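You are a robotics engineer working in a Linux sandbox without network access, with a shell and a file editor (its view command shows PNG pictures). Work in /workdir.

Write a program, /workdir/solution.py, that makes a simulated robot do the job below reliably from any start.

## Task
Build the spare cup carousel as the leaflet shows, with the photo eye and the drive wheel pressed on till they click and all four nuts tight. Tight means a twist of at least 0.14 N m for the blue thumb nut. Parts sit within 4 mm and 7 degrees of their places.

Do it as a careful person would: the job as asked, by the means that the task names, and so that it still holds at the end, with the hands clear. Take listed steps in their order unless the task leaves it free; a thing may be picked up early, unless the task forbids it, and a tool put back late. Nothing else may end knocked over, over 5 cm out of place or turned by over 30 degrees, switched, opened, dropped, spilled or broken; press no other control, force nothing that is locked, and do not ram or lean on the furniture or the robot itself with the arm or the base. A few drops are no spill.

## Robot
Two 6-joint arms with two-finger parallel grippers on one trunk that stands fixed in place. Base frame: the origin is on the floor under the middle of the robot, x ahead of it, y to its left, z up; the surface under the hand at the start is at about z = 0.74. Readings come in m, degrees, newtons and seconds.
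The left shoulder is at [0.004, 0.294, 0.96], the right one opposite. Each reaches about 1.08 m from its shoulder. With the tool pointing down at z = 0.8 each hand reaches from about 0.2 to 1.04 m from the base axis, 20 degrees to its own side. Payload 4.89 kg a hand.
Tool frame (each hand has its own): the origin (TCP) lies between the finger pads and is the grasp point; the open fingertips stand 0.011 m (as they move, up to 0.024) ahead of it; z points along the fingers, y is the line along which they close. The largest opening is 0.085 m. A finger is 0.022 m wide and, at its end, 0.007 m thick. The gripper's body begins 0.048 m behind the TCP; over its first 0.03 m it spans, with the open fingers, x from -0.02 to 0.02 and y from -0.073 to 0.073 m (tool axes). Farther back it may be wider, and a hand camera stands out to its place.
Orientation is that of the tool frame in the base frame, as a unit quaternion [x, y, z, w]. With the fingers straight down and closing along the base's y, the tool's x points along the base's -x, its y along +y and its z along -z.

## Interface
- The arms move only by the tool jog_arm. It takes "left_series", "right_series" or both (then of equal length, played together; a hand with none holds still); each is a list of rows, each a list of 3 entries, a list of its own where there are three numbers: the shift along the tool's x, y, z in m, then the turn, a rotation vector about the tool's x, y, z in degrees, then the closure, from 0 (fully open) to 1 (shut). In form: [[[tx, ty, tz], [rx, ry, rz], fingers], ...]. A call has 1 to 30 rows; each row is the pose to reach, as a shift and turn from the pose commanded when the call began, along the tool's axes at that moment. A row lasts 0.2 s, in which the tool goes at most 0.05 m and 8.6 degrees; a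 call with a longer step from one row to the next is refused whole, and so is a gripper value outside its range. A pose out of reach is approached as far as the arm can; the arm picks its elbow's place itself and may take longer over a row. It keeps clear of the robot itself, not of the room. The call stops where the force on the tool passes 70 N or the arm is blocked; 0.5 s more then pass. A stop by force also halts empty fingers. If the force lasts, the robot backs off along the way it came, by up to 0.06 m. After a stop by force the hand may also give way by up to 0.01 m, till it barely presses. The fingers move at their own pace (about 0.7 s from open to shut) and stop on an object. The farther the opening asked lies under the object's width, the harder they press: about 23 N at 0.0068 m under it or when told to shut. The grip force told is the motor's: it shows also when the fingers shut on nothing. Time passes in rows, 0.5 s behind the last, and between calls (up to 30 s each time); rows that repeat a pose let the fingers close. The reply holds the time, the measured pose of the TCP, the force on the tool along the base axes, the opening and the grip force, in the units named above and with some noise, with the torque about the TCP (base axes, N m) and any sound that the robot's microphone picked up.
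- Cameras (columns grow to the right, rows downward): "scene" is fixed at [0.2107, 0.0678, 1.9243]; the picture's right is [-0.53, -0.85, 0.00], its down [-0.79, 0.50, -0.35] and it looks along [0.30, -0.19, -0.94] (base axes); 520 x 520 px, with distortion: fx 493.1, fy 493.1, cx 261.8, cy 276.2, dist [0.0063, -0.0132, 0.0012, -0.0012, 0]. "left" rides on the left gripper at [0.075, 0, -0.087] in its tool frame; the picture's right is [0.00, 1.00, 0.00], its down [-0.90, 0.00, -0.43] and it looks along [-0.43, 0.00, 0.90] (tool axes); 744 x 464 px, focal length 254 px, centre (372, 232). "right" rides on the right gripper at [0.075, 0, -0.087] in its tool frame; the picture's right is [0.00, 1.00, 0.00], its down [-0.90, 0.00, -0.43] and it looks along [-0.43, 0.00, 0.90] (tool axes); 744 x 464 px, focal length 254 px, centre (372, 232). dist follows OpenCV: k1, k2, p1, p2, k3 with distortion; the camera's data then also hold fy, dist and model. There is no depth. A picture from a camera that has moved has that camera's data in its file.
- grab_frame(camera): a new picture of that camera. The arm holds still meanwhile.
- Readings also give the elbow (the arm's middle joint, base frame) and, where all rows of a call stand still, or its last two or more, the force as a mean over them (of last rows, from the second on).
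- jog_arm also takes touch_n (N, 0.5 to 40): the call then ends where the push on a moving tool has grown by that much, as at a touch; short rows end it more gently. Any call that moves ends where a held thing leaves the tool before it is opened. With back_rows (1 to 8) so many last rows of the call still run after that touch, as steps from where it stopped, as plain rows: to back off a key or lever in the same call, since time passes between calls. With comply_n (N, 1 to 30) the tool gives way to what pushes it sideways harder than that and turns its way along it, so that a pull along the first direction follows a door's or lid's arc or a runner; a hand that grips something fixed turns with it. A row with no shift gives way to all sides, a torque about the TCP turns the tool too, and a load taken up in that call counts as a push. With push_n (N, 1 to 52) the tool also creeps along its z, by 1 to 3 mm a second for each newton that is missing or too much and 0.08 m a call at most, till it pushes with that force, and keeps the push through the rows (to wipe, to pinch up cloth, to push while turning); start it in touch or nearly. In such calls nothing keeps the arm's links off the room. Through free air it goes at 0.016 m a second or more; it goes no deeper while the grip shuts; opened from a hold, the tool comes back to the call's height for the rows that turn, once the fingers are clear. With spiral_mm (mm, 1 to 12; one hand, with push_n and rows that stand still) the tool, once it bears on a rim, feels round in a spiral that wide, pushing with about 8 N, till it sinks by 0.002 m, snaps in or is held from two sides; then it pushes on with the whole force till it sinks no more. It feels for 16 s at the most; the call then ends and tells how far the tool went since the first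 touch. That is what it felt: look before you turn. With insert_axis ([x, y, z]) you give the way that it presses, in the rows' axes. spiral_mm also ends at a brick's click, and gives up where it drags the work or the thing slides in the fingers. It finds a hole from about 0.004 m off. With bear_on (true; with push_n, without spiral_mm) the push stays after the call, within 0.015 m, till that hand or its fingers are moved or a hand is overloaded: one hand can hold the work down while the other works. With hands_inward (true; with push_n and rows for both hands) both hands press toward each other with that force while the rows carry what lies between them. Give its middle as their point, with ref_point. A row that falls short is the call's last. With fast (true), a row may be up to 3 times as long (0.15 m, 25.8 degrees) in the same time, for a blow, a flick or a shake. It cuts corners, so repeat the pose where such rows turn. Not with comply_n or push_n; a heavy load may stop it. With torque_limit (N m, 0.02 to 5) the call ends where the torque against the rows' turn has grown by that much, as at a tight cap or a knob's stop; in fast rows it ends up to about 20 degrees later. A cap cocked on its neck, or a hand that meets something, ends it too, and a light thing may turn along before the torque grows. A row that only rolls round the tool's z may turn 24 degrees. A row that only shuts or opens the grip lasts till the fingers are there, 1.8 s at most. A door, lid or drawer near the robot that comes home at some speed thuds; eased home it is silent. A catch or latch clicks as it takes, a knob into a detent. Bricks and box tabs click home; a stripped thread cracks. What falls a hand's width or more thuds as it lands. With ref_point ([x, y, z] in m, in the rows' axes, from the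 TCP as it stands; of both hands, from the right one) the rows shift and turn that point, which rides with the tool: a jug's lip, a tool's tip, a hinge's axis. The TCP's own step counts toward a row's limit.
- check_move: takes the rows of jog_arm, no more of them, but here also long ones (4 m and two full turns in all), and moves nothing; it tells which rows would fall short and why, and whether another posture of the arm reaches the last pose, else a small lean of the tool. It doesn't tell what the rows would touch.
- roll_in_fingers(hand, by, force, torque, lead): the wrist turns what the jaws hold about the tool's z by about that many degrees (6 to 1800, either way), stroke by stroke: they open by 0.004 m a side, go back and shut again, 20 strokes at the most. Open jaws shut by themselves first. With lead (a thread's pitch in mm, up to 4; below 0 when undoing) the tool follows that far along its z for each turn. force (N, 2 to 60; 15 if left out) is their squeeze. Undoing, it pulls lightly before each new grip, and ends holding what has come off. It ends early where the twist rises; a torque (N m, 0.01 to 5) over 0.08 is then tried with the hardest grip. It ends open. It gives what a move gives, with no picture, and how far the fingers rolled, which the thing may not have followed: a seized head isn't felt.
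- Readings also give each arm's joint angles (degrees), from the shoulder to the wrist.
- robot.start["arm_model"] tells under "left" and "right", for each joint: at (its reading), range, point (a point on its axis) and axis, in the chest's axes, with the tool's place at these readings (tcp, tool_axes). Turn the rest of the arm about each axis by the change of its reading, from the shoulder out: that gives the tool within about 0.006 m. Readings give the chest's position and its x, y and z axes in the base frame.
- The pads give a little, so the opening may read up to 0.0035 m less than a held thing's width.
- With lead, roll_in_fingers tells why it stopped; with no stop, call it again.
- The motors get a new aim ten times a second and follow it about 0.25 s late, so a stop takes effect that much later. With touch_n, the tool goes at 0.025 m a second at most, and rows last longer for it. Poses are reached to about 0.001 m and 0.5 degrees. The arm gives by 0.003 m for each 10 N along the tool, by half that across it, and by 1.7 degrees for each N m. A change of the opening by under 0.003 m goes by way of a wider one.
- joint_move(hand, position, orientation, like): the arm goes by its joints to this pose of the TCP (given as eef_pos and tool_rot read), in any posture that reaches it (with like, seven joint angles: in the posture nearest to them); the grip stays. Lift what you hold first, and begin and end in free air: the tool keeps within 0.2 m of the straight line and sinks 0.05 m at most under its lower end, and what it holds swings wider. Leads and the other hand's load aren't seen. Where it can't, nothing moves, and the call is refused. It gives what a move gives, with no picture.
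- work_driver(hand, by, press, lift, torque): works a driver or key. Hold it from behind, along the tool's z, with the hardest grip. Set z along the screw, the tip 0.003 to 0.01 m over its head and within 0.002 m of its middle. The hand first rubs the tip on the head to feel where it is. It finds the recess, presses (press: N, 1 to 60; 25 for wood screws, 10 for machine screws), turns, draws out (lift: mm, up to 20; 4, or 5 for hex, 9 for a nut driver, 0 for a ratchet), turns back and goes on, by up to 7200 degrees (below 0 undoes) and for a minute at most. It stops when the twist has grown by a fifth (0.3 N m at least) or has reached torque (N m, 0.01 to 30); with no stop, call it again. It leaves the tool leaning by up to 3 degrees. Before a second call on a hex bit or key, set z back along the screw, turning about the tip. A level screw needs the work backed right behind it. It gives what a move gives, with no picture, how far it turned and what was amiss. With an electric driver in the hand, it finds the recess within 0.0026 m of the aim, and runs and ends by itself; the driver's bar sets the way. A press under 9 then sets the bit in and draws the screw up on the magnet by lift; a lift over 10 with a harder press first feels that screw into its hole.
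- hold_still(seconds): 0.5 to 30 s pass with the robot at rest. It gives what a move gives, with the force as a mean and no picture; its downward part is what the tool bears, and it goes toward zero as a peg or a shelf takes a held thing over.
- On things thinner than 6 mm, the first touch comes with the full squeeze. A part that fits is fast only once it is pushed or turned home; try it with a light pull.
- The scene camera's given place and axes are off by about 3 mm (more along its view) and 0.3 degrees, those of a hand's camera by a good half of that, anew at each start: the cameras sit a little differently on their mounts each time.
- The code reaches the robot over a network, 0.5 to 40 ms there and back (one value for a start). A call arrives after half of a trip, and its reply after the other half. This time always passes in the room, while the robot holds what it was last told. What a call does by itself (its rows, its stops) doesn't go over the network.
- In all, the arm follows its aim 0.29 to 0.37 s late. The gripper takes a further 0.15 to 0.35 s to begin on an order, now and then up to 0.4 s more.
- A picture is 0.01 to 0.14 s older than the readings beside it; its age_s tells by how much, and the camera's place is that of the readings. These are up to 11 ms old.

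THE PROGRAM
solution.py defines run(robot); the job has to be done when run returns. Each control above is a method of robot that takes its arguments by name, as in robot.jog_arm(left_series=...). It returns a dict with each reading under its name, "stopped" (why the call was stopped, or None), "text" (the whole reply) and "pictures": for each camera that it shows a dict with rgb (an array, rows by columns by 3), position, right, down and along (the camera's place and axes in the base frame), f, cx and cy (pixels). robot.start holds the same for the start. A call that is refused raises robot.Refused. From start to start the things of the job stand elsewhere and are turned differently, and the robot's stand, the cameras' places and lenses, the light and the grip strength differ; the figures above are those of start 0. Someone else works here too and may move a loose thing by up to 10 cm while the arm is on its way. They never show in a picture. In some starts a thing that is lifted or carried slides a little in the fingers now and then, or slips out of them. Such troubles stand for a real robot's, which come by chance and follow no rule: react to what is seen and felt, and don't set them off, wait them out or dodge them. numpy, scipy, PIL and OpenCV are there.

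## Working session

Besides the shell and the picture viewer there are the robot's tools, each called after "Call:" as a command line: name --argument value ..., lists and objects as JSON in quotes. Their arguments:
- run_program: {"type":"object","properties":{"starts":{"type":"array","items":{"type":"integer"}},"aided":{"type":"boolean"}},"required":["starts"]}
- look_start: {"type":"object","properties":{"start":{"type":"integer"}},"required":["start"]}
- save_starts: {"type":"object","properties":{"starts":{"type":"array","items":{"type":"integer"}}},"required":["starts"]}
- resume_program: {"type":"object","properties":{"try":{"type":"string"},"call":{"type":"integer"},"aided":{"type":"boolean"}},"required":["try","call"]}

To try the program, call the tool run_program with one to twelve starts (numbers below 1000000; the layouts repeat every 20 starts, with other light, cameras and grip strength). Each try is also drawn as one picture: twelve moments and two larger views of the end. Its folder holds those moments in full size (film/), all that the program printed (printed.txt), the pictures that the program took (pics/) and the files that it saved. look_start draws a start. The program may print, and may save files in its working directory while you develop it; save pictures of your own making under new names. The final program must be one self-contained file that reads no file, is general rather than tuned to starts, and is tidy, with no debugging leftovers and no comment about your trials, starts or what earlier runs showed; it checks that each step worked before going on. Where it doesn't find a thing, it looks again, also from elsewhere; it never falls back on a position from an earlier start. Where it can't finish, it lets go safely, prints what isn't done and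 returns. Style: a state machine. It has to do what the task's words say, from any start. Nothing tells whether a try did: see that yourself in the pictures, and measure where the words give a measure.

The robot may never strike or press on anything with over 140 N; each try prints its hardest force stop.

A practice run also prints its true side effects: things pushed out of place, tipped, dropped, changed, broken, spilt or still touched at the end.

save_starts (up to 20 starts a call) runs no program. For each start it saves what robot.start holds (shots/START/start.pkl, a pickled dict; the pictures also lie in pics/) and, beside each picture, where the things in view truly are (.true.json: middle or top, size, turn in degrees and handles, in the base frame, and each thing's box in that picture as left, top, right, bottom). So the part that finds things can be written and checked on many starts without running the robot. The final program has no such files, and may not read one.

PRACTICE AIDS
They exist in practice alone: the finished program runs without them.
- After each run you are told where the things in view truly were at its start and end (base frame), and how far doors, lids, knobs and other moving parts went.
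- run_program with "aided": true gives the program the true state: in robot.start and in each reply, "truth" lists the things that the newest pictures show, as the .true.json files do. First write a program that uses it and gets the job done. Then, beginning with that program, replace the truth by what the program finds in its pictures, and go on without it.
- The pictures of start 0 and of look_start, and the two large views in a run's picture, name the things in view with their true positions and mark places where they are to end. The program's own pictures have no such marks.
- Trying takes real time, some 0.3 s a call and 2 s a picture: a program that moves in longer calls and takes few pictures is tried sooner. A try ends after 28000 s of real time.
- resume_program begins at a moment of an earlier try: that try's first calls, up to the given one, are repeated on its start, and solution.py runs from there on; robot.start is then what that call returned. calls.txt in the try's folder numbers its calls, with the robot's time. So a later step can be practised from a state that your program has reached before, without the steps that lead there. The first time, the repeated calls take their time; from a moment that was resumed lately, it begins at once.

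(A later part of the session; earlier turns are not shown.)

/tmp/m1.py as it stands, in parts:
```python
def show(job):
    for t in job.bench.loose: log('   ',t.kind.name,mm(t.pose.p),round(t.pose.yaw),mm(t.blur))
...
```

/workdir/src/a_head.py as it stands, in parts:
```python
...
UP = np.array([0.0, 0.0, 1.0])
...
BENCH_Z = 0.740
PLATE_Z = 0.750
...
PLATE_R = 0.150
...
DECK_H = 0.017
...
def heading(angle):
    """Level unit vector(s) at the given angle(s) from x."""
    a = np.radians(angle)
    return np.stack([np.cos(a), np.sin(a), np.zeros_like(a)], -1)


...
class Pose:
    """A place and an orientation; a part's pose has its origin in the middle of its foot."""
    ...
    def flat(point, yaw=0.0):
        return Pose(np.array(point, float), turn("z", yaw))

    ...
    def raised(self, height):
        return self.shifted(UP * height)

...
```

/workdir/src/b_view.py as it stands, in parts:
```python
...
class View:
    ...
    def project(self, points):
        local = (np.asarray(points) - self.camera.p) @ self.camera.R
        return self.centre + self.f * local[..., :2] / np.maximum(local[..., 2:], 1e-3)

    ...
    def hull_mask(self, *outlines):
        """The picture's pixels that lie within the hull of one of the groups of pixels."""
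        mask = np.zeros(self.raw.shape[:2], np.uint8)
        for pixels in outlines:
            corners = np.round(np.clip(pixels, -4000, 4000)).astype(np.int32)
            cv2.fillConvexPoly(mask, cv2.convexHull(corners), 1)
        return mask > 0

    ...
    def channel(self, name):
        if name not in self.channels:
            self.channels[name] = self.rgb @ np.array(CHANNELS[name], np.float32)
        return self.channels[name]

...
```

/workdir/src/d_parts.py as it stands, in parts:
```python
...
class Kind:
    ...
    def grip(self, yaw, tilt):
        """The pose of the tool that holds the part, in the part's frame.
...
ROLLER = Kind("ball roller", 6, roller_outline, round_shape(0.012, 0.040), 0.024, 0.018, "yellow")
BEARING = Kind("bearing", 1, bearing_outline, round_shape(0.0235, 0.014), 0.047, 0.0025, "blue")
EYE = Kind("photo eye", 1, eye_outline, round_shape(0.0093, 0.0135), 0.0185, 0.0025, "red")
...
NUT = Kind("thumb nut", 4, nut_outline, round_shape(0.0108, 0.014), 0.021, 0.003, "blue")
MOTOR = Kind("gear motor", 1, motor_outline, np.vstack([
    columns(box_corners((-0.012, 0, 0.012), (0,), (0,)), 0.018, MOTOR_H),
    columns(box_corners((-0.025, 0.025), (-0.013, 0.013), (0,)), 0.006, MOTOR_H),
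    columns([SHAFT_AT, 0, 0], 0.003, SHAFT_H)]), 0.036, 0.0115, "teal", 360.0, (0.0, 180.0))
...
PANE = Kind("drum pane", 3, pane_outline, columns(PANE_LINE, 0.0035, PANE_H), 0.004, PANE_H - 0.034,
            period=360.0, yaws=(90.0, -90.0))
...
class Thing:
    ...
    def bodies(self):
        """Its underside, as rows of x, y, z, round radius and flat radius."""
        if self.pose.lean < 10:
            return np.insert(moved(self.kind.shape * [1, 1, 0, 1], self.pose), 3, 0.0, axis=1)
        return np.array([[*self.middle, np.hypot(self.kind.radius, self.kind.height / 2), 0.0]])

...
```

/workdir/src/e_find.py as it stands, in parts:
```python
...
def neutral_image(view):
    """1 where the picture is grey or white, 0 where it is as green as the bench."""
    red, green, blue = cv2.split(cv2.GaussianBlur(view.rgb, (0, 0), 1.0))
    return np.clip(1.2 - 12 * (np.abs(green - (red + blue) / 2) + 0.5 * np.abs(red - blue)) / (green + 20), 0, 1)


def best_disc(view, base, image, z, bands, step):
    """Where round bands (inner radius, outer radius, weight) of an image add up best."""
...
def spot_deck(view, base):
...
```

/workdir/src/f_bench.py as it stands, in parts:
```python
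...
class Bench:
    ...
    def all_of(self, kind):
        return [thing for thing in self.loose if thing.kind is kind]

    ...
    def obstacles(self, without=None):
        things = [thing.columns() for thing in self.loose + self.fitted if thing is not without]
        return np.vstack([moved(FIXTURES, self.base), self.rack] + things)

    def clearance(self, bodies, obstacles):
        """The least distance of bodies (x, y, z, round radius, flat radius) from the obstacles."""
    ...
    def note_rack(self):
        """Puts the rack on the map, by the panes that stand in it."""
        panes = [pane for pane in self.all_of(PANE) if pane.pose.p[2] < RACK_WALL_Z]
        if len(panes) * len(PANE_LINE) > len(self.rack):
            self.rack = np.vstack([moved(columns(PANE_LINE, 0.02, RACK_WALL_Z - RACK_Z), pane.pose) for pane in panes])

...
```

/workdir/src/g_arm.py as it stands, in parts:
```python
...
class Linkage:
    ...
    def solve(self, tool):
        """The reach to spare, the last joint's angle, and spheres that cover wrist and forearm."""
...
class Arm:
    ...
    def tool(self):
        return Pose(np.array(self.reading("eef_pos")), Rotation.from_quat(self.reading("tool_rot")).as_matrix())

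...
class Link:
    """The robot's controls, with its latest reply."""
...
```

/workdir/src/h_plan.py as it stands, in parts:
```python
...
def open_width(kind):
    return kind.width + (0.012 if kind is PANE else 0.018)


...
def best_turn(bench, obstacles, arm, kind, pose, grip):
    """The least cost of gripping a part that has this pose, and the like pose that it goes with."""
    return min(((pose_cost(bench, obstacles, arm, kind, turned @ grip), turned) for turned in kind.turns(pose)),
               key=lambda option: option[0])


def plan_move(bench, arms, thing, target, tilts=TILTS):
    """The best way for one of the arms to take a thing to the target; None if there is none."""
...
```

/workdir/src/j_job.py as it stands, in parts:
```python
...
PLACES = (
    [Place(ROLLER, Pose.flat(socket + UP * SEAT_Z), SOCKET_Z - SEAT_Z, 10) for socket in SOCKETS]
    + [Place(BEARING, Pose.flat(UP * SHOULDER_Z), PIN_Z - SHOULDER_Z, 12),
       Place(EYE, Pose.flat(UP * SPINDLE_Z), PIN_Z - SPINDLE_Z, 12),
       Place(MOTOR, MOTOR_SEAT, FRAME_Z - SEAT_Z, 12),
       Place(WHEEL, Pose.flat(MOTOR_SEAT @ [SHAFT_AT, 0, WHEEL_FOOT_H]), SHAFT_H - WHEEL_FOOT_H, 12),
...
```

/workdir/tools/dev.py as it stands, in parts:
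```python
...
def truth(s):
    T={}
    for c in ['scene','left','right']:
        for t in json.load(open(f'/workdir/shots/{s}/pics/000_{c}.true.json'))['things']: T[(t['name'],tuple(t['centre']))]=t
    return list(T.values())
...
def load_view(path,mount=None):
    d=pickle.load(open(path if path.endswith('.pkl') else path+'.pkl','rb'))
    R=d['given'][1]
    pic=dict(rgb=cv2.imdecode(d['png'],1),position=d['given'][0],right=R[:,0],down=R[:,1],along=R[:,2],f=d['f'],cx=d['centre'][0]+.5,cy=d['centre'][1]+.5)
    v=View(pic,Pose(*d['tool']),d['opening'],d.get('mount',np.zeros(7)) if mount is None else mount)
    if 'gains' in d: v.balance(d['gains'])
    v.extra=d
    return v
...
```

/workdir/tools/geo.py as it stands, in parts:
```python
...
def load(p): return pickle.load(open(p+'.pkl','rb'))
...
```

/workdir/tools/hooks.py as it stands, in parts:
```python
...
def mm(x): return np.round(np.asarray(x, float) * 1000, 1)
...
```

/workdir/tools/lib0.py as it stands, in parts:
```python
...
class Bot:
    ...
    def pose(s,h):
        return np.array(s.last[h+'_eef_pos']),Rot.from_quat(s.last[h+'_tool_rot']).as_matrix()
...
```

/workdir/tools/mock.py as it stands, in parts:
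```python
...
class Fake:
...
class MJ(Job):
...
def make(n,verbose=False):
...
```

```bash
cd /workdir && cat tools/mock.py /tmp/t6.py /tmp/m.py tools/lg.sh tools/sum.sh; cat tools/dev.py | head -80; ls runs | tail -8; ls runs/013_start2
```

```text
exec(open('/workdir/tools/show.py').read())
K={'roller':ROLLER,'bearing':BEARING,'eye':EYE,'wheel':WHEEL,'nut':NUT,'motor':MOTOR,'deck':DECK,'ring':RING,'pane':PANE}
class Fake:
    class Refused(Exception): pass
    def __init__(s,n):
        s.start=pickle.load(open(f'/workdir/shots/{n}/start.pkl','rb')); s.r=dict(s.start); s.rows=0; s.calls=0; s.job=None; s.worst=(1,'')
    def jog_arm(s,**k):
        h='left' if 'left_series' in k else 'right'; rows=k[h+'_series']; s.rows+=len(rows); s.calls+=1
        T=Pose(np.array(s.r[h+'_eef_pos']),Rotation.from_quat(s.r[h+'_tool_rot']).as_matrix()); prev=Pose(np.zeros(3))
        assert 1<=len(rows)<=30
        for t,r,c in rows:
            P=Pose(np.array(t),Rotation.from_rotvec(r,degrees=True).as_matrix())
            assert np.linalg.norm(P.p-prev.p)<0.05 and angle_between(P,prev)<8.6,(P.p-prev.p,angle_between(P,prev)); prev=P
            assert 0<=c<=1
        T=T@P; s.r[h+'_eef_pos']=T.p; s.r[h+'_tool_rot']=Rotation.from_matrix(T.R).as_quat()
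        s.r[h+'_grip_width']=0.085*(1-c) if c<1 else s.job.thing.kind.width
        s.r[h+'_ft_force']=[0,0,-3]
        return {**s.r,'stopped':None,'text':'heard: snap'}
    def roll_in_fingers(s,**k): s.r[k['hand']+'_grip_width']=0.032; return {**s.r,'stopped':'twist','text':'','fingers rolled':2160}
class MJ(Job):
    def look(s,large=()): return None,list(s.bench.loose)
    def aim(s): return s.catch if s.goal.kind is NUT else s.insert
    def check(s): s.todo.pop(0); s.mishaps=s.steps=0; return s.choose
    def recover(s): return None
    def grasp(s):
        m=s.move; s.out.append(f"{s.thing.kind.name.split()[-1][:2]}{m.arm.name[0].upper()}{tool_tilt(m.source@m.grip):.0f}".replace('-0','0').replace('R0','').replace('L0','L')+('' if s.goal is s.place else '*'))
        return Job.grasp(s)
    def carry(s):
        t=time.time(); w=s.arm.route(s.tool_over_seat(s.goal.entry+0.008),s.bench); s.rt.append(time.time()-t)
        z=np.array([(p@s.arm.load.pose.p)[2]-BENCH_Z for p in w]); s.out[-1]+=f':{len(w)}/{z.mean()*1000:.0f}' if s.verbose else ''; s.z.append((s.goal.kind.name,len(w),z.mean(),z.max()))
        return Job.carry(s)
refit=lambda view,thing: thing
def make(n,verbose=False):
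    r=Fake(n); j=MJ(r); r.job=j; j.out=[]; j.rt=[]; j.z=[]; j.verbose=verbose
    base=Pose.flat(true_base(n)); V=start_views(n)
    for v in V: v.balance(bench_gains(v,base,None))
    f=f'/tmp/leaf{n}.pkl'
    if not os.path.exists(f): L=spot_leaflet(V,base); pickle.dump((L[0].p,L[0].R,L[1]),open(f,'wb'))
    L=pickle.load(open(f,'rb')); j.bench=B=Bench(base,Pose(L[0],L[1])); j.leafscore=L[2]
    for a in j.arms: a.base=base
    for t in truth(n):
        k=K[t['name'].split()[-1]]; c=np.array(t['centre'])
        if k is PANE: B.loose.append(Thing(k,Pose.flat([c[0],c[1]-0.008,RACK_Z],-90)))
        else: B.loose.append(Thing(k,Pose.flat(at_height(c,BENCH_Z),(t['yaw']+90*(k is DECK))*(k.period>0))))
    rng=np.random.default_rng(n)
    B.loose=[t for t in B.loose if t.kind is not NUT]+[Thing(NUT,Pose(p)) for p in scene_nuts(n)[:4]]
    for k in B.missing():
        while k in B.missing():
            t=Thing(k,Pose(base.p)); t.pose=Pose(B.free_spots(t)[rng.integers(20)]); B.loose.append(t); j.out.append('+'+k.name[-3:])
    return r,j
def scene_nuts(n):
    f=f'/tmp/nuts{n}.pkl'
    if os.path.exists(f): return pickle.load(open(f,'rb'))
    d=pickle.load(open(f'/workdir/shots/{n}/start.pkl','rb')); base=Pose.flat(true_base(n)); out=[]
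    V=start_views(n); v=View(d['pictures']['scene'],V[0].tool,0.085,np.zeros(7)); v.free[:]=True; v.centre=v.centre
    known=[np.array(t['centre']) for t in truth(n)]
    out=[at_height(t['centre'],BENCH_Z) for t in truth(n) if 'nut' in t['name']]
    for w in V+[v]:
        w.balance(bench_gains(w,base,None))
        if w is v: P=[w.ground((h.min(0)+h.max(0))/2,0.75) for h in blobs(colour_masks(w)['blue']) if cv2.contourArea(h)<90]
        else: P=[t.pose.p for t in spot_small(w,colour_masks(w),lambda *a:BENCH_Z,()) if t.kind is NUT]
        for p in P:
            l=p-base.p
            if -0.2<l[0]<0.42 and abs(l[1])<0.6 and not (l[0]>0.24 and abs(l[1])<0.25) and all(apart(p,q)>0.025 for q in known+out): out.append(at_height(p,BENCH_Z))
    pickle.dump(out,open(f,'wb')); return out
exec(open('/workdir/tools/mock.py').read())
for n in map(int,sys.argv[1:]):
    r,j=make(n,len(sys.argv)<4); t0=time.time(); j.run(j.choose)
    z=np.array([x[1:] for x in j.z])
    print(n,' '.join(j.out),f'| rows {r.rows} calls {r.calls} {time.time()-t0:.0f}s route {max(j.rt):.1f}s leaf {j.leafscore:.2f} rollerz {z[:6,1].mean()*1000:.0f}',flush=True)
def run(robot):
    job,state=begin(robot); drive(job,state)
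#!/bin/bash
# lg.sh [run dir or n-th last] : compact log
d=$1; [ -d "$d" ] || d=$(ls -d /workdir/runs/* | tail -${1:-1} | head -1)
sed -e "s/, 'insert_axis[^}]*//" -e 's/; the commanded pose is now the measured one//' -e 's/stopped in row/row/' -e 's/(\(right\|left\) hand)//' -e 's/  */ /g' $d/log.txt
#!/bin/bash
# sum.sh dir : one line per part
python3 - "$1" <<'P'
import sys,re
out=''
for l in open(sys.argv[1]+'/log.txt'):
    l=re.sub(r'\s+',' ',l.strip()).replace('[ ','[').replace(' ]',']')
    if l.startswith('plan'): out+='\n'+cur+' '+re.sub(r'plan (.)\w+ tilt (\S+) cost \S+ from \[(\d+)\S* (-?\d+)\S* \S+ lean (\d+) (\w)\w+',r'\1\2 (\3,\4) \5\6',l).replace(' 0F','')
    elif l.startswith('-- choose'): cur=l.split()[-4][:4]+l.split()[-3]
    elif l.startswith('held'): out+=' h'+re.sub(r'held (\[.*?\]) (\[.*?\]) (\S+).*',r'\1\2\3' if cur[:4] in('pane','deck','ring') else r'\1\3',l).replace('[0. 0. 0.]','')
    elif l.startswith('touch'): out+=' t'+re.sub(r'touch (\[.*?\]).*',r'\1',l)
    elif l.startswith('seen'): out+=' s'+l[5:]
    elif l.startswith('deck') and ('NONE' in l or cur[:4]=='pane'): out+=' d'+re.sub(r'deck .* yaw ','',l)
    elif l.startswith('FAIL'): out+=' '+l
    elif re.match(r'-- (turn_deck|press|search|put_back|give_up|finish)',l): out+=' <'+l.split()[1]+'>'
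    elif 'rolled' in l: out+=' r'+re.search(r'rolled: (\d+)',l).group(1)
    elif 'heard' in l: out+=' ('+re.search(r'heard: (\w+)',l).group(1)+')'
    elif l.startswith('-- locate'): cur='loc'
    elif l.startswith('cal'): out+=' cal'+l.split()[-1]
    elif l.startswith('missing') and l!='missing [] []': out+=' '+l
print(out.replace('-0. ','0 ').replace('. ',' ').replace('.]',']').replace('-0]','0]'))
P
import sys,glob,pickle,json,time,os
src=''.join(open(f).read() for f in sorted(glob.glob('/workdir/src/[a-y]_*.py')))
exec(compile(src,'lib','exec'))
sys.path.insert(0,'/workdir/tools')
from mont import mont
def start_views(s):
    d=pickle.load(open(f'/workdir/shots/{s}/start.pkl','rb'))
    return [View(d['pictures'][h],Pose(np.array(d[h+'_eef_pos']),Rotation.from_quat(d[h+'_tool_rot']).as_matrix()),d[h+'_grip_width'],np.zeros(7)) for h in HANDS]
def truth(s):
    T={}
    for c in ['scene','left','right']:
        for t in json.load(open(f'/workdir/shots/{s}/pics/000_{c}.true.json'))['things']: T[(t['name'],tuple(t['centre']))]=t
    return list(T.values())
def true_base(s):
    T=[t for t in truth(s) if 'pane' in t['name']]
    return np.array([T[0]['centre'][0]-0.1,max(t['centre'][1] for t in T)+0.356,0])
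def load_view(path,mount=None):
    d=pickle.load(open(path if path.endswith('.pkl') else path+'.pkl','rb'))
    R=d['given'][1]
    pic=dict(rgb=cv2.imdecode(d['png'],1),position=d['given'][0],right=R[:,0],down=R[:,1],along=R[:,2],f=d['f'],cx=d['centre'][0]+.5,cy=d['centre'][1]+.5)
    v=View(pic,Pose(*d['tool']),d['opening'],d.get('mount',np.zeros(7)) if mount is None else mount)
    if 'gains' in d: v.balance(d['gains'])
    v.extra=d
    return v
def last(n=1): return sorted(glob.glob('/workdir/runs/*'))[-n]
010_start7
011_start8
012_start0
012_start1
013_start1
013_start2
013_start7
013_start8
calls.txt
film
film.png
log.txt
pics
printed.txt
solution.py
state_023_choose.bin
state_026_choose.bin
state_029_choose.bin
state_032_choose.bin
state_035_choose.bin
state_038_choose.bin
state_041_choose.bin
state_044_choose.bin
state_047_choose.bin
state_050_choose.bin
state_053_choose.bin
state_057_choose.bin
state_060_choose.bin
state_063_choose.bin
state_078_choose.bin
state_093_choose.bin
state_109_choose.bin
state_125_choose.bin
state_142_choose.bin
state_159_choose.bin
state_175_choose.bin
state_190_choose.bin
state_207_choose.bin
state_222_choose.bin
state_240_choose.bin
state_247_aim.bin
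state_254_choose.bin
state_257_choose.bin
state_260_choose.bin
state_269_aim.bin
state_282_choose.bin
state_290_choose.bin
state_299_aim.bin
state_312_choose.bin
state_315_choose.bin
state_319_choose.bin
state_328_aim.bin
state_341_choose.bin
state_349_choose.bin
state_349_recover.bin
state_351_choose.bin
state_354_choose.bin
state_358_choose.bin
state_361_choose.bin
state_364_choose.bin
state_367_choose.bin
state_370_choose.bin
state_374_choose.bin
state_378_choose.bin
state_381_choose.bin
state_384_choose.bin
state_387_choose.bin
state_390_choose.bin
state_393_choose.bin
state_396_choose.bin
state_400_choose.bin
state_404_choose.bin
state_408_choose.bin
state_408_recover.bin
state_410_choose.bin
state_413_choose.bin
state_413_recover.bin
state_415_choose.bin
state_418_choose.bin
state_418_recover.bin
state_420_choose.bin
state_424_choose.bin
state_424_recover.bin
state_426_choose.bin
state_429_choose.bin
state_429_recover.bin
state_431_choose.bin
state_434_choose.bin
state_434_recover.bin
state_436_choose.bin
state_439_choose.bin
state_439_recover.bin
state_441_choose.bin
state_444_choose.bin
v004.pkl
v006.pkl
v008.pkl
v010.pkl
v014.pkl
v017.pkl
v019.pkl
v021.pkl
v023.pkl
v026.pkl
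v029.pkl
v032.pkl
v035.pkl
v038.pkl
v041.pkl
v044.pkl
v047.pkl
v050.pkl
v053.pkl
v057.pkl
v060.pkl
v063.pkl
v066.pkl
v072.pkl
v078.pkl
v081.pkl
v087.pkl
v093.pkl
v096.pkl
v103.pkl
v109.pkl
v112.pkl
v119.pkl
v125.pkl
v128.pkl
v135.pkl
v142.pkl
v146.pkl
v153.pkl
v159.pkl
v162.pkl
v168.pkl
v175.pkl
v178.pkl
v184.pkl
v190.pkl
v193.pkl
v201.pkl
v207.pkl
v210.pkl
v216.pkl
v222.pkl
v226.pkl
v234.pkl
v240.pkl
v243.pkl
v248.pkl
v254.pkl
v257.pkl
v260.pkl
v263.pkl
v270.pkl
v282.pkl
v290.pkl
v293.pkl
v300.pkl
v312.pkl
v315.pkl
v319.pkl
v322.pkl
v329.pkl
v341.pkl
v349.pkl
v354.pkl
v358.pkl
v361.pkl
v364.pkl
v367.pkl
v370.pkl
v374.pkl
v378.pkl
v381.pkl
v384.pkl
v387.pkl
v390.pkl
v393.pkl
v396.pkl
v400.pkl
v404.pkl
v408.pkl
v413.pkl
v418.pkl
v424.pkl
v429.pkl
v434.pkl
v439.pkl
v444.pkl
```

```bash
cd /workdir && cat src/b_view.py src/c_base.py
```

```text
# ---------------------------------------------------------------- pictures

BENCH_COLOUR = np.array([144.0, 160.0, 140.0])
CHANNELS = {"grey": (1 / 3, 1 / 3, 1 / 3), "yellow": (1, 0, -1), "blue": (-1, 0, 1), "navy": (-1, 0, 0.4),
            "red": (1, -1, 0), "teal": (-1, 1, 0), "pale": (1.2, -1, 0.8),
            "dark": (-1 / 3, -1 / 3, -1 / 3)}

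# Points of an outline with their tangents and outward normals.  The channel falls across the
# outline where sign is 1, rises where it is -1, and may do either where it is 0.
Edge = namedtuple("Edge", "points tangents normals channel sign")


def box_corners(x, y, z):
    return np.array([[a, b, c] for a in x for b in y for c in z], float)


class View:
    """A hand camera's picture, with the error of the camera's mount taken out."""

    def __init__(self, picture, tool, opening, mount):
        self.raw = picture["rgb"]
        self.rgb = self.raw.astype(np.float32)
        self.given = Pose(np.array(picture["position"], float),
                          np.array([picture["right"], picture["down"], picture["along"]], float).T)
        self.given_f = picture["f"]
        self.centre = np.array([picture["cx"], picture["cy"]]) - 0.5
        self.tool = tool
        self.opening = opening
        self.channels = {}
        self.set_mount(mount)
        self.free = self.clear_of_fingers()

    def set_mount(self, mount):
        self.camera = self.given @ Pose(mount[:3], Rotation.from_rotvec(mount[3:6]).as_matrix())
        self.f = self.given_f * (1 + mount[6])

    def project(self, points):
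        local = (np.asarray(points) - self.camera.p) @ self.camera.R
        return self.centre + self.f * local[..., :2] / np.maximum(local[..., 2:], 1e-3)

    def ground(self, pixels, z):
        """The points at height z that the pixels show."""
        xy = (np.asarray(pixels, float) - self.centre) / self.f
        rays = np.concatenate([xy, np.ones_like(xy[..., :1])], -1) @ self.camera.R.T
        return self.camera.p + rays * (z - self.camera.p[2]) / np.minimum(rays[..., 2:], -1e-3)

    def pixel_size(self, point):
        return float((point - self.camera.p) @ self.camera.R[:, 2] / self.f)

    def hull_mask(self, *outlines):
        """The picture's pixels that lie within the hull of one of the groups of pixels."""
        mask = np.zeros(self.raw.shape[:2], np.uint8)
        for pixels in outlines:
            corners = np.round(np.clip(pixels, -4000, 4000)).astype(np.int32)
            cv2.fillConvexPoly(mask, cv2.convexHull(corners), 1)
        return mask > 0

    def clear_of_fingers(self):
        half, tip = self.opening / 2, tip_reach(self.opening)
        rows, columns = self.raw.shape[:2]
        outlines = [np.array([[0, 0.85], [1, 0.85], [0, 1], [1, 1]]) * [columns, rows]]
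        for side in (-1, 1):
            pad = box_corners((-0.011, 0.0105), (side * (half + 0.0003), side * (half + 0.007)),
                              (tip - 0.038, tip))
            back = box_corners((0.009,), (side * (half + 0.013),), (tip - 0.038, tip - 0.012))
            knuckle = box_corners((0.0, 0.0135), (side * (half + 0.002), side * (half + 0.021)),
                                  (tip - 0.055, tip - 0.038))
            pad, back, knuckle = (self.project(self.tool @ box) for box in (pad, back, knuckle))
            inner = knuckle[np.argmin(side * knuckle[:, 0]), 0]
            outer = columns / 2 + side * (0.47 * columns + 1500 * half)
            outlines += [np.vstack([pad, back]),
                         np.vstack([knuckle, [[inner, rows], [outer, rows], [outer, 0.89 * rows]]])]
        return cv2.dilate(self.hull_mask(*outlines).astype(np.uint8), np.ones((5, 5))) == 0

    def balance(self, gains):
        self.gains = gains
        self.rgb = self.raw.astype(np.float32) * gains.astype(np.float32)
        self.channels = {}

    def channel(self, name):
        if name not in self.channels:
            self.channels[name] = self.rgb @ np.array(CHANNELS[name], np.float32)
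        return self.channels[name]

    def lookup(self, image, points):
        """The image's values at the points, and which of the points are in plain view."""
        pixels = np.round(np.clip(self.project(points), -1, 5000)).astype(int)
        rows, columns = self.free.shape
        u, v = np.clip(pixels[..., 0], 0, columns - 1), np.clip(pixels[..., 1], 0, rows - 1)
        return image[v, u], self.free[v, u] & (u == pixels[..., 0]) & (v == pixels[..., 1])

    def from_above(self, image, xs, ys, z):
        """The image laid out on a level grid, and where the grid is in plain view."""
        grid = np.stack(np.broadcast_arrays(xs[:, None], ys[None, :], z), -1)
        pixels = np.clip(self.project(grid), -9, 5000).astype(np.float32)
        laid = cv2.remap(image, pixels, None, cv2.INTER_LINEAR)
        return laid, cv2.remap(self.free.astype(np.uint8), pixels, None, cv2.INTER_NEAREST) > 0

    def across(self, edge):
        """The pixels of an outline, and the directions in the picture that lead out across it."""
        pixels = self.project(edge.points)
        along = unit(self.project(edge.points + 1e-4 * edge.tangents) - pixels)
        normals = along[:, ::-1] * [1, -1]
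        outward = self.project(edge.points + 1e-4 * edge.normals) - pixels
        return pixels, normals * np.where((normals * outward).sum(1) < 0, -1, 1)[:, None]

    def sample(self, channel, pixels):
        return map_coordinates(self.channel(channel), [pixels[..., 1], pixels[..., 0]], order=1, mode="nearest")

    def support(self, outline, pose):
        """How many points of an outline lie on an edge in the picture, less those that don't."""
        total = 0.0
        for edge in outline_at(outline, pose, self.camera.p):
            pixels, normals = self.across(edge)
            fall = self.sample(edge.channel, pixels - normals) - self.sample(edge.channel, pixels + normals)
            fall = fall * edge.sign if edge.sign else np.abs(fall)
            total += (np.tanh(fall / 15) - 0.25) @ self.lookup(self.free, edge.points)[1]
        return total

    def likeliest(self, outline, poses):
        return max(poses, key=lambda pose: self.support(outline, pose))

    def trace(self, edge, reach, least):
        """Looks across an expected outline for the real one: found, visible, pixels, normals."""
        pixels, normals = self.across(edge)
        steps = np.arange(-reach - 1, reach + 1.01, 0.25)
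        values = self.sample(edge.channel, pixels[:, None] + steps[None, :, None] * normals[:, None])
        fall = gaussian_filter1d(values[:, :-4] - values[:, 4:], 1.5, axis=1)
        fall = fall * edge.sign if edge.sign else np.abs(fall)
        peak = fall[:, 1:-1].argmax(1) + 1
        before, top, after = (fall[np.arange(len(peak)), peak + k] for k in (-1, 0, 1))
        fine = np.clip(0.5 * (before - after) / np.minimum(before - 2 * top + after, -1e-6), -1, 1)
        offsets = steps[2:-2][peak] + 0.25 * fine
        visible = self.lookup(self.free, edge.points)[1]
        found = visible & (top > least) & (top >= before) & (top >= after)
        return found, visible, pixels + offsets[:, None] * normals, normals


def arc(centre, radius, count, channel, sign, start=0.0, end=360.0):
    """A level circle, or a piece of it, as an outline."""
    angles = start + (np.arange(count) + 0.5) * (end - start) / count
    return Edge(np.asarray(centre, float) + radius * heading(angles), heading(angles + 90),
                heading(angles), channel, sign)


def segment(a, b, normal, count, channel, sign):
    a, b = np.array(a, float), np.array(b, float)
    shares = (np.arange(count)[:, None] + 1.0) / (count + 1)
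    return Edge(a + shares * (b - a), np.tile(unit(b - a), (count, 1)),
                np.tile(np.asarray(normal, float), (count, 1)), channel, sign)


def only(edge, keep):
    return Edge(edge.points[keep], edge.tangents[keep], edge.normals[keep], edge.channel, edge.sign)


def facing(edge, eye):
    """How far the eye stands outside the wall under each point of an outline."""
    return ((eye - edge.points) * edge.normals).sum(1)


def placed(edge, pose):
    return Edge(pose @ edge.points, edge.tangents @ pose.R.T, edge.normals @ pose.R.T,
                edge.channel, edge.sign)


def outline_at(outline, pose, eye):
    """The outline of something that has this pose within a larger thing."""
    return [placed(edge, pose) for edge in outline(pose.inverse() @ eye)]


def bevelled(edge, rise):
    """The outline with its normals leaning up (rise 1) or down (rise -1)."""
    return edge._replace(normals=edge.normals + rise * UP)


def cylinder_outline(eye, radius, low, high, channel, count=48, sign=1):
    """The silhouette of a cylinder round the z axis."""
    edges = []
    for z, rise in ((low, -1), (high, 1)):
        rim = arc([0, 0, z], radius, count, channel, sign)
        cap_seen = rise * (eye[2] - z) > 0
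        rim = only(rim, (facing(rim, eye) > 0) != cap_seen)
        edges.append(rim if cap_seen else bevelled(rim, rise))
    distance = np.hypot(eye[0], eye[1])
    if distance > 1.5 * radius:
        for side in (-1, 1):
            out = heading(bearing_of(eye) + side * np.degrees(np.arccos(radius / distance)))
            edges.append(segment(radius * out + UP * low, radius * out + UP * high, out,
                                 max(3, int((high - low) / 0.002)), channel, sign))
    return edges


Fit = namedtuple("Fit", "values share")


def fit_outline(views, outline, pose_of, start, spread, reaches=(4, 2.5, 1.5), least=8, adjust=None):
    """Moves a model till its outline lies on the edges in the pictures.

    outline(eye) gives the model's edges as seen from a point in the model's own frame, and
    pose_of(values) the model's pose.  spread tells how far each value may be from its start.
    adjust(values) may change the views.  The result tells what share of the outline fits.
    """
    start, spread = np.array(start, float), np.array(spread, float)
    values, share = start, 0.0
    for reach in reaches:
        pose, marks, expected = pose_of(values), [], 0
        for view in views:
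            parts = []
            for edge in outline(pose.inverse() @ view.camera.p):
                if len(edge.points):
                    found, visible, pixels, normals = view.trace(placed(edge, pose), reach, least)
                    parts.append((edge.points[found], pixels[found], normals[found]))
                    expected += visible.sum()
            marks.append([np.concatenate(column) for column in zip(*parts)])
        if sum(len(points) for points, _, _ in marks) < 8:
            return Fit(values, 0.0)

        def misses(scaled):
            trial = start + scaled * spread
            if adjust:
                adjust(trial)
            moved = pose_of(trial)
            return np.concatenate([((view.project(moved @ points) - pixels) * normals).sum(1)
                                   for view, (points, pixels, normals) in zip(views, marks)])

        def costs(scaled, width=0.2 + 0.15 * reach):
            errors = misses(scaled) / width
            return np.concatenate([width * np.sign(errors) * np.sqrt(np.log1p(errors ** 2)), 0.4 * scaled])

        scaled = least_squares(costs, (values - start) / spread, max_nfev=30, ftol=1e-5).x
        share = float((np.abs(misses(scaled)) < 0.9).sum() / max(expected, 1))
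        values = start + scaled * spread
    return Fit(values, share)


def fit_flat(views, outline, guess, turnable=False, **options):
    """The pose of a thing that rests at a known height, and the share that fits."""
    def pose_of(values):
        return Pose(guess.p + [values[0], values[1], 0], turn("z", values[2] * turnable) @ guess.R)

    fit = fit_outline(views, outline, pose_of, [0, 0, 0], [0.02, 0.02, 20], **options)
    return pose_of(fit.values), fit.share


# ---------------------------------------------------------------- the base plate

SOCKETS = SOCKET_CIRCLE * heading(np.arange(6) * 60.0)


def base_outline(eye):
    """The base's own frame has its origin on the floor under the spindle."""
    edges = [arc(socket + UP * SOCKET_Z, SOCKET_R, 28, "grey", 1) for socket in SOCKETS]
    rim = arc(UP * PLATE_Z, PLATE_R, 90, "grey", -1)
    return edges + [only(rim, facing(rim, eye) < -0.01)]


def spot_base(views):
    """Looks for the six bright sockets on a dark plate; gives the best pose and its score."""
    step = 0.002
    xs, ys = np.arange(0.15, 1.15, step), np.arange(-0.6, 0.7, step)
    radii = np.hypot(*np.mgrid[-13:14, -13:14]) * step
    ring = (np.abs(radii - 0.0142) < 0.002).astype(np.float32)
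    around = ((radii < 0.009) | ((radii > 0.020) & (radii < 0.025))).astype(np.float32)
    evidence = np.zeros((len(xs), len(ys)), np.float32)
    for view in views:
        grey, seen = view.from_above(view.channel("grey"), xs, ys, SOCKET_Z)
        bright, dark = (cv2.filter2D(grey, -1, kernel / kernel.sum()) for kernel in (ring, around))
        whole = cv2.erode(seen.astype(np.uint8), np.ones((15, 15))) > 0
        evidence = np.maximum(evidence, np.clip((bright - dark) / (bright + 20), 0, 0.35) * whole)
    evidence = cv2.dilate(evidence, np.ones((2, 2)))
    best = (None, 0.0)
    for yaw in np.arange(-20.0, 20.1, 1.0):
        shifts = np.round(SOCKETS @ turn("z", yaw).T / step).astype(int)
        score = sum(np.roll(evidence, (-i, -j), (0, 1)) for i, j, _ in shifts) / (6 * 0.35)
        i, j = np.unravel_index(score.argmax(), score.shape)
        if score[i, j] > best[1]:
            best = (Pose.flat([xs[i], ys[j], 0.0], yaw), float(score[i, j]))
    return best


def fit_mount(views, base):
    """Fits a hand camera's mount and the base's pose to pictures taken from several sides."""
    def pose_of(values):
        return Pose.flat(base.p + values[:3], base.yaw + values[3])

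    def adjust(values):
        for view in views:
            view.set_mount(values[4:])

    spread = [0.02, 0.02, 0.0005, 5] + [0.004] * 3 + [0.006] * 3 + [0.002]
    fit = fit_outline(views, base_outline, pose_of, np.zeros(11), spread, (7, 4, 2.5, 1.5, 1.5), 15, adjust)
    return fit.values[4:], pose_of(fit.values), fit.share
```

```bash
cd /workdir && cat tools/show.py; (timeout 500 python3 /tmp/t6.py 2 13 2>&1 | tail -12 | cut -c1-700) & (timeout 500 python3 /tmp/t6.py 4 14 2>&1 | tail -12| cut -c1-700); wait
```

```text
exec(open('/workdir/tools/dev.py').read())
def draw(v,items,centre=None,half=70,scale=5):
    """items: list of (outline,pose)"""
    c=v.project(centre if centre is not None else items[0][1].p) if (items or centre is not None) else np.array([372,232])
    x0,y0=int(c[0]-half),int(c[1]-half)
    M=np.array([[scale,0,-x0*scale+(scale-1)/2],[0,scale,-y0*scale+(scale-1)/2]],float)
    im=cv2.warpAffine(np.ascontiguousarray(v.raw[...,::-1]),M,(int(2*half*scale),int(2*half*scale)),flags=cv2.INTER_CUBIC)
    for k,(ol,pose) in enumerate(items):
        for e in ol(pose.inverse()@v.camera.p):
            if len(e.points)==0: continue
            P=pose@e.points; vis=v.lookup(v.free,P)[1]
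            for p,ok in zip(v.project(P),vis):
                q=M@[p[0],p[1],1]; cv2.circle(im,(int(round(q[0])),int(round(q[1]))),1,[(255,0,255),(255,255,0),(0,255,0)][k%3] if ok else (90,90,90),-1)
    return im
KN={k.name:k for k in (ROLLER,BEARING,EYE,WHEEL,NUT,MOTOR,DECK,RING,PANE)}
def held_of(v):
    n,p,R=v.extra['held']; return Thing(KN[n],v.tool@Pose(p,R))
def base_of(v): return Pose(*v.extra['base'])
def mm(x): return np.round(np.asarray(x,float)*1000,1)
Mishap: no hand can get at the gear motor
4 ro:26/44 ro:34/42 ro:31/42 ro:29/32 ro:44/29 ro:57/29 be:36/46 ey:37/32 | rows 698 calls 87 26s route 1.8s leaf 1.51 rollerz 36
Mishap: no hand can get at the gear motor
14 ro:36/34 ro:44/35 ro:47/34 ro:38/35 ro:35/34 ro:32/30 be:23/52 ey:35/33 | rows 693 calls 88 26s route 2.1s leaf 0.95 rollerz 34
The carousel is built.
2 roL:32/36 roL:34/34 roL:41/39 roL:34/33 roL:27/39 ro:36/34 be:31/35 ey:23/41 mo:27/38 wh:23/33 deL:32/65 riL:28/65 nuL:23/65 nuL:49/35 nu:54/29 nuR12*:7/13 nu:45/48 pa*:28/47 paL:24/94 pa*:31/47 paL:15/94 pa:33/48 | rows 2099 calls 253 56s route 1.8s leaf 0.79 rollerz 36
Mishap: no hand can get at the thumb nut
13 ro:29/34 ro:42/35 ro:41/36 ro:41/31 ro:40/31 ro:36/40 be:21/52 ey:27/36 mo:30/33 wh:25/31 deL:31/66 riL:26/67 nuL:19/78 nuL:21/57 nuL:30/44 | rows 1310 calls 168 40s route 1.6s leaf 0.91 rollerz 34
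```

View /workdir/shots/4/pics/000_right.png

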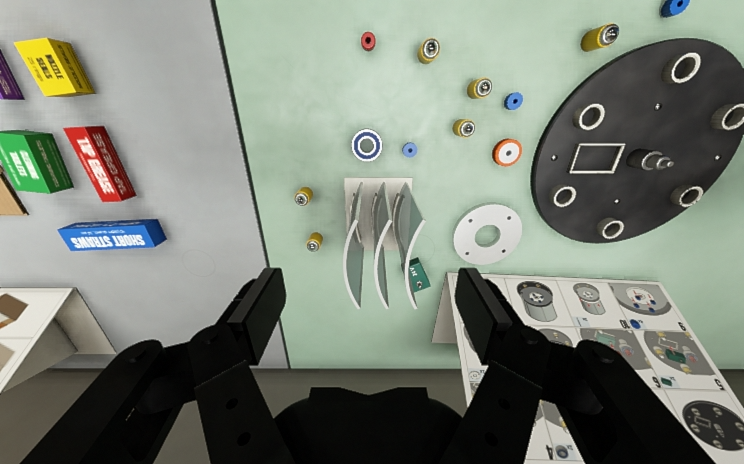

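View /workdir/shots/14/pics/000_right.png

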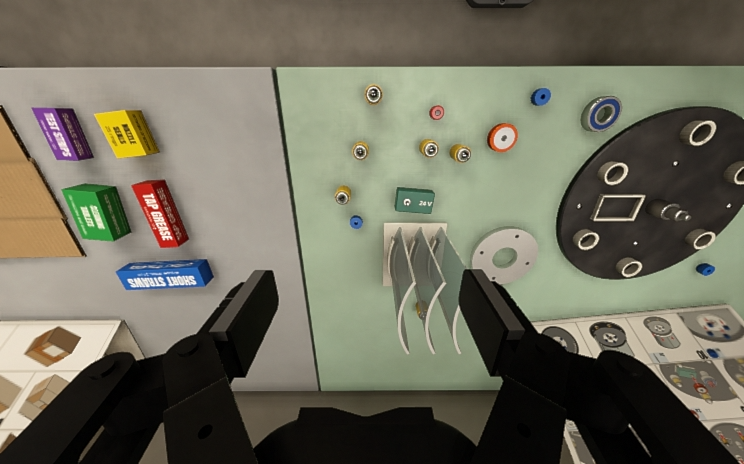

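```bash
cd /workdir && cat > tools/ld.py <<'E'
exec(open('/workdir/tools/mock.py').read())
import io
def load_job(path,n):
    r=Fake(n); link=Link(r)
    class U(pickle.Unpickler):
        def persistent_load(self, k):
            return link if k == 'LINK' else PLACES[k[1]] if isinstance(k, tuple) else globals()[k]
        def find_class(self,m,k):
            return globals()[k] if k in globals() and not m.startswith('numpy') else super().find_class(m,k)
    j=MJ.__new__(MJ); j.__dict__.update(U(open(path,'rb')).load()); r.job=j; j.out=[]; j.rt=[]; j.z=[]; j.verbose=True
    return r,j
def why(bench,arm,kind,tool,without=None):
    obs=bench.obstacles(without=without)
    b=arm.bodies(tool,open_width(kind)); tall=obs[obs[:,2]>(b[:,2]-b[:,3]).min()-0.0005]
    rooms=[bench.clearance(b[i:i+1],tall) if len(tall) else 1 for i in range(len(b))]; i=int(np.argmin(rooms))
    s,roll,_=arm.linkage.solve(tool)
    return f"spare {s*1000:.0f}/{arm.linkage.solve(tool.raised(kind.hover))[0]*1000:.0f} roll {roll:.0f} room {rooms[i]*1000:.0f} body{i}/{len(b)}"
E
cat > /tmp/a1.py <<'E'
exec(open('/workdir/tools/ld.py').read())
r,j=load_job('/workdir/runs/013_start2/state_349_choose.bin',2)
for t in j.bench.loose: print(t.kind.name,mm(t.pose.p),round(t.share,2),t.lean)
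print(len(j.todo))
for t in j.bench.all_of(NUT):
    for arm in j.arms:
      for tilt in (0,12,24,36,-12,-24,-36):
        c,src=best_turn(j.bench,j.bench.obstacles(without=t),arm,NUT,t.pose,NUT.grip(0,tilt))
        if c<np.inf: print(arm.name,tilt,round(c,2),round(src.yaw),why(j.bench,arm,NUT,src@NUT.grip(0,tilt),t))
E
python3 /tmp/a1.py; tools/lg.sh runs/013_start2 | grep -n -A12 '#349' | cut -c1-200 | head -40; grep -n "FAIL\|missing" runs/013_start2/log.txt | cut -c1-150 | head -40
```

```text
thumb nut [ 974.5 -279.9  740. ] 0.82 0.0
drum pane [ 794.5 -311.1  745. ] 0.99 0.0
drum pane [ 793.7 -275.3  745. ] 0.92 0.0
drum pane [ 793.4 -239.1  745. ] 0.84 0.0
4
right 12 0.32 45 spare 36/34 roll 46 room 35 body45/52
right 24 0.37 60 spare 55/54 roll 64 room 32 body45/52
right 36 0.37 60 spare 79/79 roll 64 room 31 body44/52
right -12 0.72 -135 spare 36/34 roll -134 room 29 body5/52
right -24 0.51 -105 spare 31/29 roll -100 room 45 body23/52
right -36 0.5 -105 spare 44/44 roll -97 room 45 body26/52
648: #349 PIC right
649-deck [ 0.3 -1.7 0. ] yaw -2.1 0.85
650--- choose thumb nut 15 wall 79798
651-FAIL no hand can get at the thumb nut
652--- recover thumb nut 15
653- #350 1127s jog_ r n2 p[604.4 125.3 874. ] F[0.1 1. 0.2] T[0.01 0.04 0.02] w85.0 g0 
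654- #351 1129s jog_ r n5 p[605.9 125.2 914.9] F[ 0.5 -1.2 -0.8] T[-0.04 0.04 0.01] w85.0 g0 
655--- choose thumb nut 15 wall 79802
656--- search thumb nut 15
657- #352 1130s jog_ r n2 p[605.8 125.1 914.6] F[-0.8 -0.3 -0.1] T[0.03 0.03 0.02] w85.0 g0 
658- #353 1133s jog_ r n11 p[606.2 125.5 929.2] F[-0.3 -0.3 0.5] T[-0.02 0.02 0.05] w85.0 g0 
659- #354 PIC right
660-missing ['thumb nut'] []
50:missing ['deck'] []
57:missing ['deck'] []
64:missing ['deck'] []
71:missing ['deck'] []
78:missing ['deck'] []
85:missing ['deck'] []
91:missing ['deck'] []
98:missing ['deck'] []
104:missing ['deck'] []
111:missing ['deck'] []
117:missing ['deck'] []
125:missing ['deck'] []
132:missing ['deck'] []
139:missing [] []
503:missing [] []
601:missing [] []
651:FAIL no hand can get at the thumb nut
660:missing ['thumb nut'] []
667:missing ['thumb nut'] []
673:missing ['thumb nut'] []
679:missing ['thumb nut'] []
685:missing ['thumb nut'] []
691:missing ['thumb nut'] []
698:missing ['thumb nut'] []
705:missing ['thumb nut'] []
711:missing ['thumb nut'] []
717:missing ['thumb nut'] []
723:missing ['thumb nut'] []
729:missing ['thumb nut'] []
735:missing ['thumb nut'] []
741:missing ['thumb nut'] []
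748:missing ['thumb nut'] []
755:missing ['thumb nut'] []
762:missing [] []
764:FAIL no hand can get at the thumb nut
773:missing [] []
775:FAIL no hand can get at the thumb nut
784:missing [] []
786:FAIL no hand can get at the thumb nut
796:missing [] []
```

```bash
cd /workdir && cat > /tmp/a2.py <<'E'
exec(open('/workdir/tools/ld.py').read())
for n,kind in ((4,MOTOR),(14,MOTOR),(13,NUT)):
    r,j=make(n); B=j.bench
    B.loose=[t for t in B.loose if t.kind not in (ROLLER,BEARING,EYE)]; B.note_rack()
    if kind is NUT: B.loose=[t for t in B.loose if t.kind in (NUT,PANE)]
    print(n,'base',mm(B.base.p),'leaflet',mm(B.leaflet.p-B.base.p),round(B.leaflet.yaw))
    arm=j.arms[0]
    for t in B.all_of(kind):
        if plan_move(B,j.arms,t,Pose(B.base.p+UP*0.83)) and kind is NUT: continue
        print(' ',mm(t.pose.p-B.base.p),round(t.pose.yaw))
        for yaw in ((0,180,90,-90) if kind is MOTOR else np.arange(-150,180,30)):
            print('   yaw',yaw,' | '.join(f"{tilt}: "+why(B,arm,kind,t.pose@kind.grip(yaw,tilt),t).replace('spare ','s').replace('roll ','r').replace('room ','').replace('body','b').replace('/52','') for tilt in (-36,-24,-12,0,12,24,36)))
E
python3 /tmp/a2.py
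```

```text
4 base [595.  74.   0.] leaflet [228. -52. 740.] -3
  [ 217. -321.  740.] -155
   yaw 0 -36: s283/285 r-157 -46 b1 | -24: s247/245 r-156 -39 b1 | -12: s200/196 r-157 -24 b8 | 0: s147/142 r-158 -11 b5 | 12: s90/85 r-160 -22 b5 | 24: s33/27 r-162 -30 b5 | 36: s-23/-28 r-165 -63 b4
   yaw 180 -36: s-23/-28 r15 -63 b4 | -24: s33/27 r18 -17 b4 | -12: s90/85 r20 -15 b5 | 0: s147/142 r22 -24 b5 | 12: s200/196 r23 -24 b5 | 24: s247/245 r24 -39 b1 | 36: s283/285 r23 -46 b1
   yaw 90 -36: s95/91 r-52 11 b13 | -24: s115/111 r-59 8 b25 | -12: s133/128 r-64 -1 b26 | 0: s147/142 r-68 -5 b23 | 12: s157/153 r-71 -4 b43 | 24: s163/160 r-74 -9 b43 | 36: s166/164 r-77 -11 b42
   yaw -90 -36: s166/164 r103 -11 b21 | -24: s163/160 r106 -9 b22 | -12: s157/153 r109 -4 b22 | 0: s147/142 r112 -5 b44 | 12: s133/128 r116 -1 b41 | 24: s115/111 r121 8 b40 | 36: s95/91 r128 11 b31
14 base [695.  24.   0.] leaflet [248.  56. 740.] 9
  [ -12. -401.  740.] 85
   yaw 0 -36: s256/252 r77 -16 b23 | -24: s272/267 r83 -15 b25 | -12: s286/280 r88 -16 b22 | 0: s296/290 r93 -9 b26 | 12: s302/296 r99 -15 b23 | 24: s304/298 r105 -10 b22 | 36: s301/296 r111 -3 b21
   yaw 180 -36: s301/296 r-69 -3 b42 | -24: s304/298 r-75 -10 b43 | -12: s302/296 r-81 -15 b44 | 0: s296/290 r-87 -9 b41 | 12: s286/280 r-92 -16 b43 | 24: s272/267 r-97 -15 b40 | 36: s256/252 r-103 -16 b44
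   yaw 90 -36: s216/214 r-176 25 b17 | -24: s251/253 r-176 7 b5 | -12: s298/303 r-176 -11 b5 | 0: s296/290 r-177 -15 b5 | 12: s238/231 r-177 -17 b1 | 24: s179/172 r-177 -30 b1 | 36: s122/117 r-178 -37 b2
   yaw -90 -36: s122/117 r2 -37 b2 | -24: s179/172 r3 -30 b1 | -12: s238/231 r3 -17 b1 | 0: s296/290 r3 -2 b7 | 12: s298/303 r4 19 b7 | 24: s251/253 r4 23 b27 | 36: s216/214 r4 25 b27
13 base [595.  24.   0.] leaflet [244. -70. 740.] 3
  [ 271. -266.  740.] 0
   yaw -150 -36: s225/227 r-152 -38 b45 | -24: s190/190 r-151 -12 b17 | -12: s145/143 r-152 -16 b5 | 0: s93/90 r-153 -31 b5 | 12: s38/34 r-155 -31 b5 | 24: s-19/-22 r-158 -41 b0 | 36: s-73/-76 r-161 -63 b4
   yaw -120 -36: s187/187 r-118 -18 b45 | -24: s161/160 r-118 -14 b37 | -12: s129/127 r-120 -16 b38 | 0: s93/90 r-123 -22 b42 | 12: s54/51 r-127 -31 b5 | 24: s13/10 r-131 -31 b5 | 36: s-28/-31 r-137 -42 b0
   yaw -90 -36: s113/112 r-80 -17 b38 | -24: s110/108 r-85 -22 b42 | -12: s103/101 r-89 -23 b44 | 0: s93/90 r-93 -24 b41 | 12: s80/77 r-97 -24 b41 | 24: s64/62 r-101 -24 b41 | 36: s46/45 r-107 -24 b41
   yaw -60 -36: s26/24 r-48 -23 b43 | -24: s51/49 r-54 -24 b44 | -12: s74/71 r-59 -24 b41 | 0: s93/90 r-63 -24 b41 | 12: s108/106 r-66 -23 b40 | 24: s119/118 r-68 -23 b40 | 36: s126/126 r-70 -22 b40
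   yaw -30 -36: s-44/-46 r-23 -29 b0 | -24: s3/-0 r-27 -35 b0 | -12: s49/46 r-31 -24 b41 | 0: s93/90 r-33 -23 b40 | 12: s132/130 r-35 -22 b39 | 24: s165/164 r-35 -17 b30 | 36: s188/189 r-34 -28 b47
   yaw 0 -36: s-79/-82 r-2 -63 b4 | -24: s-22/-25 r-3 -45 b0 | -12: s36/33 r-3 -31 b7 | 0: s93/90 r-3 -17 b30 | 12: s146/144 r-3 -14 b29 | 24: s191/191 r-3 -13 b28 | 36: s225/227 r-3 -44 b46
   yaw 30 -36: s-73/-76 r19 -63 b4 | -24: s-19/-22 r22 -41 b0 | -12: s38/34 r25 -31 b7 | 0: s93/90 r27 -13 b28 | 12: s145/143 r28 -12 b27 | 24: s190/190 r29 -12 b27 | 36: s225/227 r28 -38 b45
   yaw 60 -36: s-28/-31 r43 -42 b0 | -24: s13/10 r49 -31 b7 | -12: s54/51 r53 -24 b23 | 0: s93/90 r57 -22 b21 | 12: s129/127 r60 -16 b12 | 24: s161/160 r62 -14 b11 | 36: s187/187 r62 -18 b45
   yaw 90 -36: s46/45 r73 -24 b23 | -24: s64/62 r79 -24 b23 | -12: s80/77 r83 -24 b23 | 0: s93/90 r87 -24 b23 | 12: s103/101 r91 -23 b23 | 24: s110/108 r95 -22 b21 | 36: s113/112 r100 -17 b12
   yaw 120 -36: s126/126 r110 -22 b25 | -24: s119/118 r112 -23 b22 | -12: s108/106 r114 -23 b22 | 0: s93/90 r117 -24 b23 | 12: s74/71 r121 -24 b23 | 24: s51/49 r126 -24 b23 | 36: s26/24 r132 -23 b22
   yaw 150 -36: s188/189 r146 -28 b47 | -24: s165/164 r145 -17 b20 | -12: s132/130 r145 -22 b24 | 0: s93/90 r147 -23 b25 | 12: s49/46 r149 -24 b26 | 24: s3/-0 r153 -35 b0 | 36: s-44/-46 r157 -29 b0
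```

```bash
cd /workdir && cat > /tmp/a3.py <<'E'
exec(open('/workdir/tools/show.py').read())
d='/workdir/runs/013_start2/'
base=Pose.flat([0.695,0.124,0])
T=[t for t in truth(2) if 'deck' in t['name']][0]; print(T['centre'],T['yaw'])
ims=[]
for n in (4,6,8,10,26,29,63):
    v=load_view(d+f'v{n:03d}')
    grey = v.channel("grey")
    image = neutral_image(v) * np.clip((grey - 45) / 25, 0, 1) * np.clip((190 - grey) / 25, 0, 1)
    plate = base @ (PLATE_R * heading(np.arange(0.0, 360, 10)) + UP * PLATE_Z)
    image = image * ~v.hull_mask(v.project(plate))
    bands = ((0.03, 0.105, 1.0), (0.105, 0.134, 0.3), (0.142, 0.16, -0.8))
    c,s=best_disc(v, base, image.astype(np.float32), BENCH_Z + DECK_H, bands, 0.004)
    t=spot_deck(v,base)
    print(n,mm(v.tool.p),mm(c),round(s,2),t and (mm(t.pose.p),round(t.pose.yaw),t.share))
    if n in(4,63): ims+= [v.raw[...,::-1],np.repeat((image*255).astype(np.uint8)[...,None],3,2)]
cv2.imwrite('view/a.png',np.vstack([np.hstack(ims[:2]),np.hstack(ims[2:])]))
E
python3 /tmp/a3.py
```

```text
[0.721, 0.505, 0.758] -88.0
4 [695.1 454.8 999.8] [711. 504. 757.] 1.2 None
6 [684.8 179.7 900.5] [967.   4. 757.] 0.19 None
8 [712.8 115.4 948.6] [1027.  -68.  757.] 0.39 None
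10 [648.5  95.8 900.2] [1003.   48.  757.] 0.32 None
26 [ 895.  -327.2  930.7] [ 723. -548.  757.] 0.64 None
29 [ 899.8 -378.8  929.8] [ 835. -560.  757.] 0.67 None
63 [598.1 265.5 929.5] [719. 500. 757.] 1.21 (array([722.8, 506. , 740. ]), -3, 0.4222222222222222)
```

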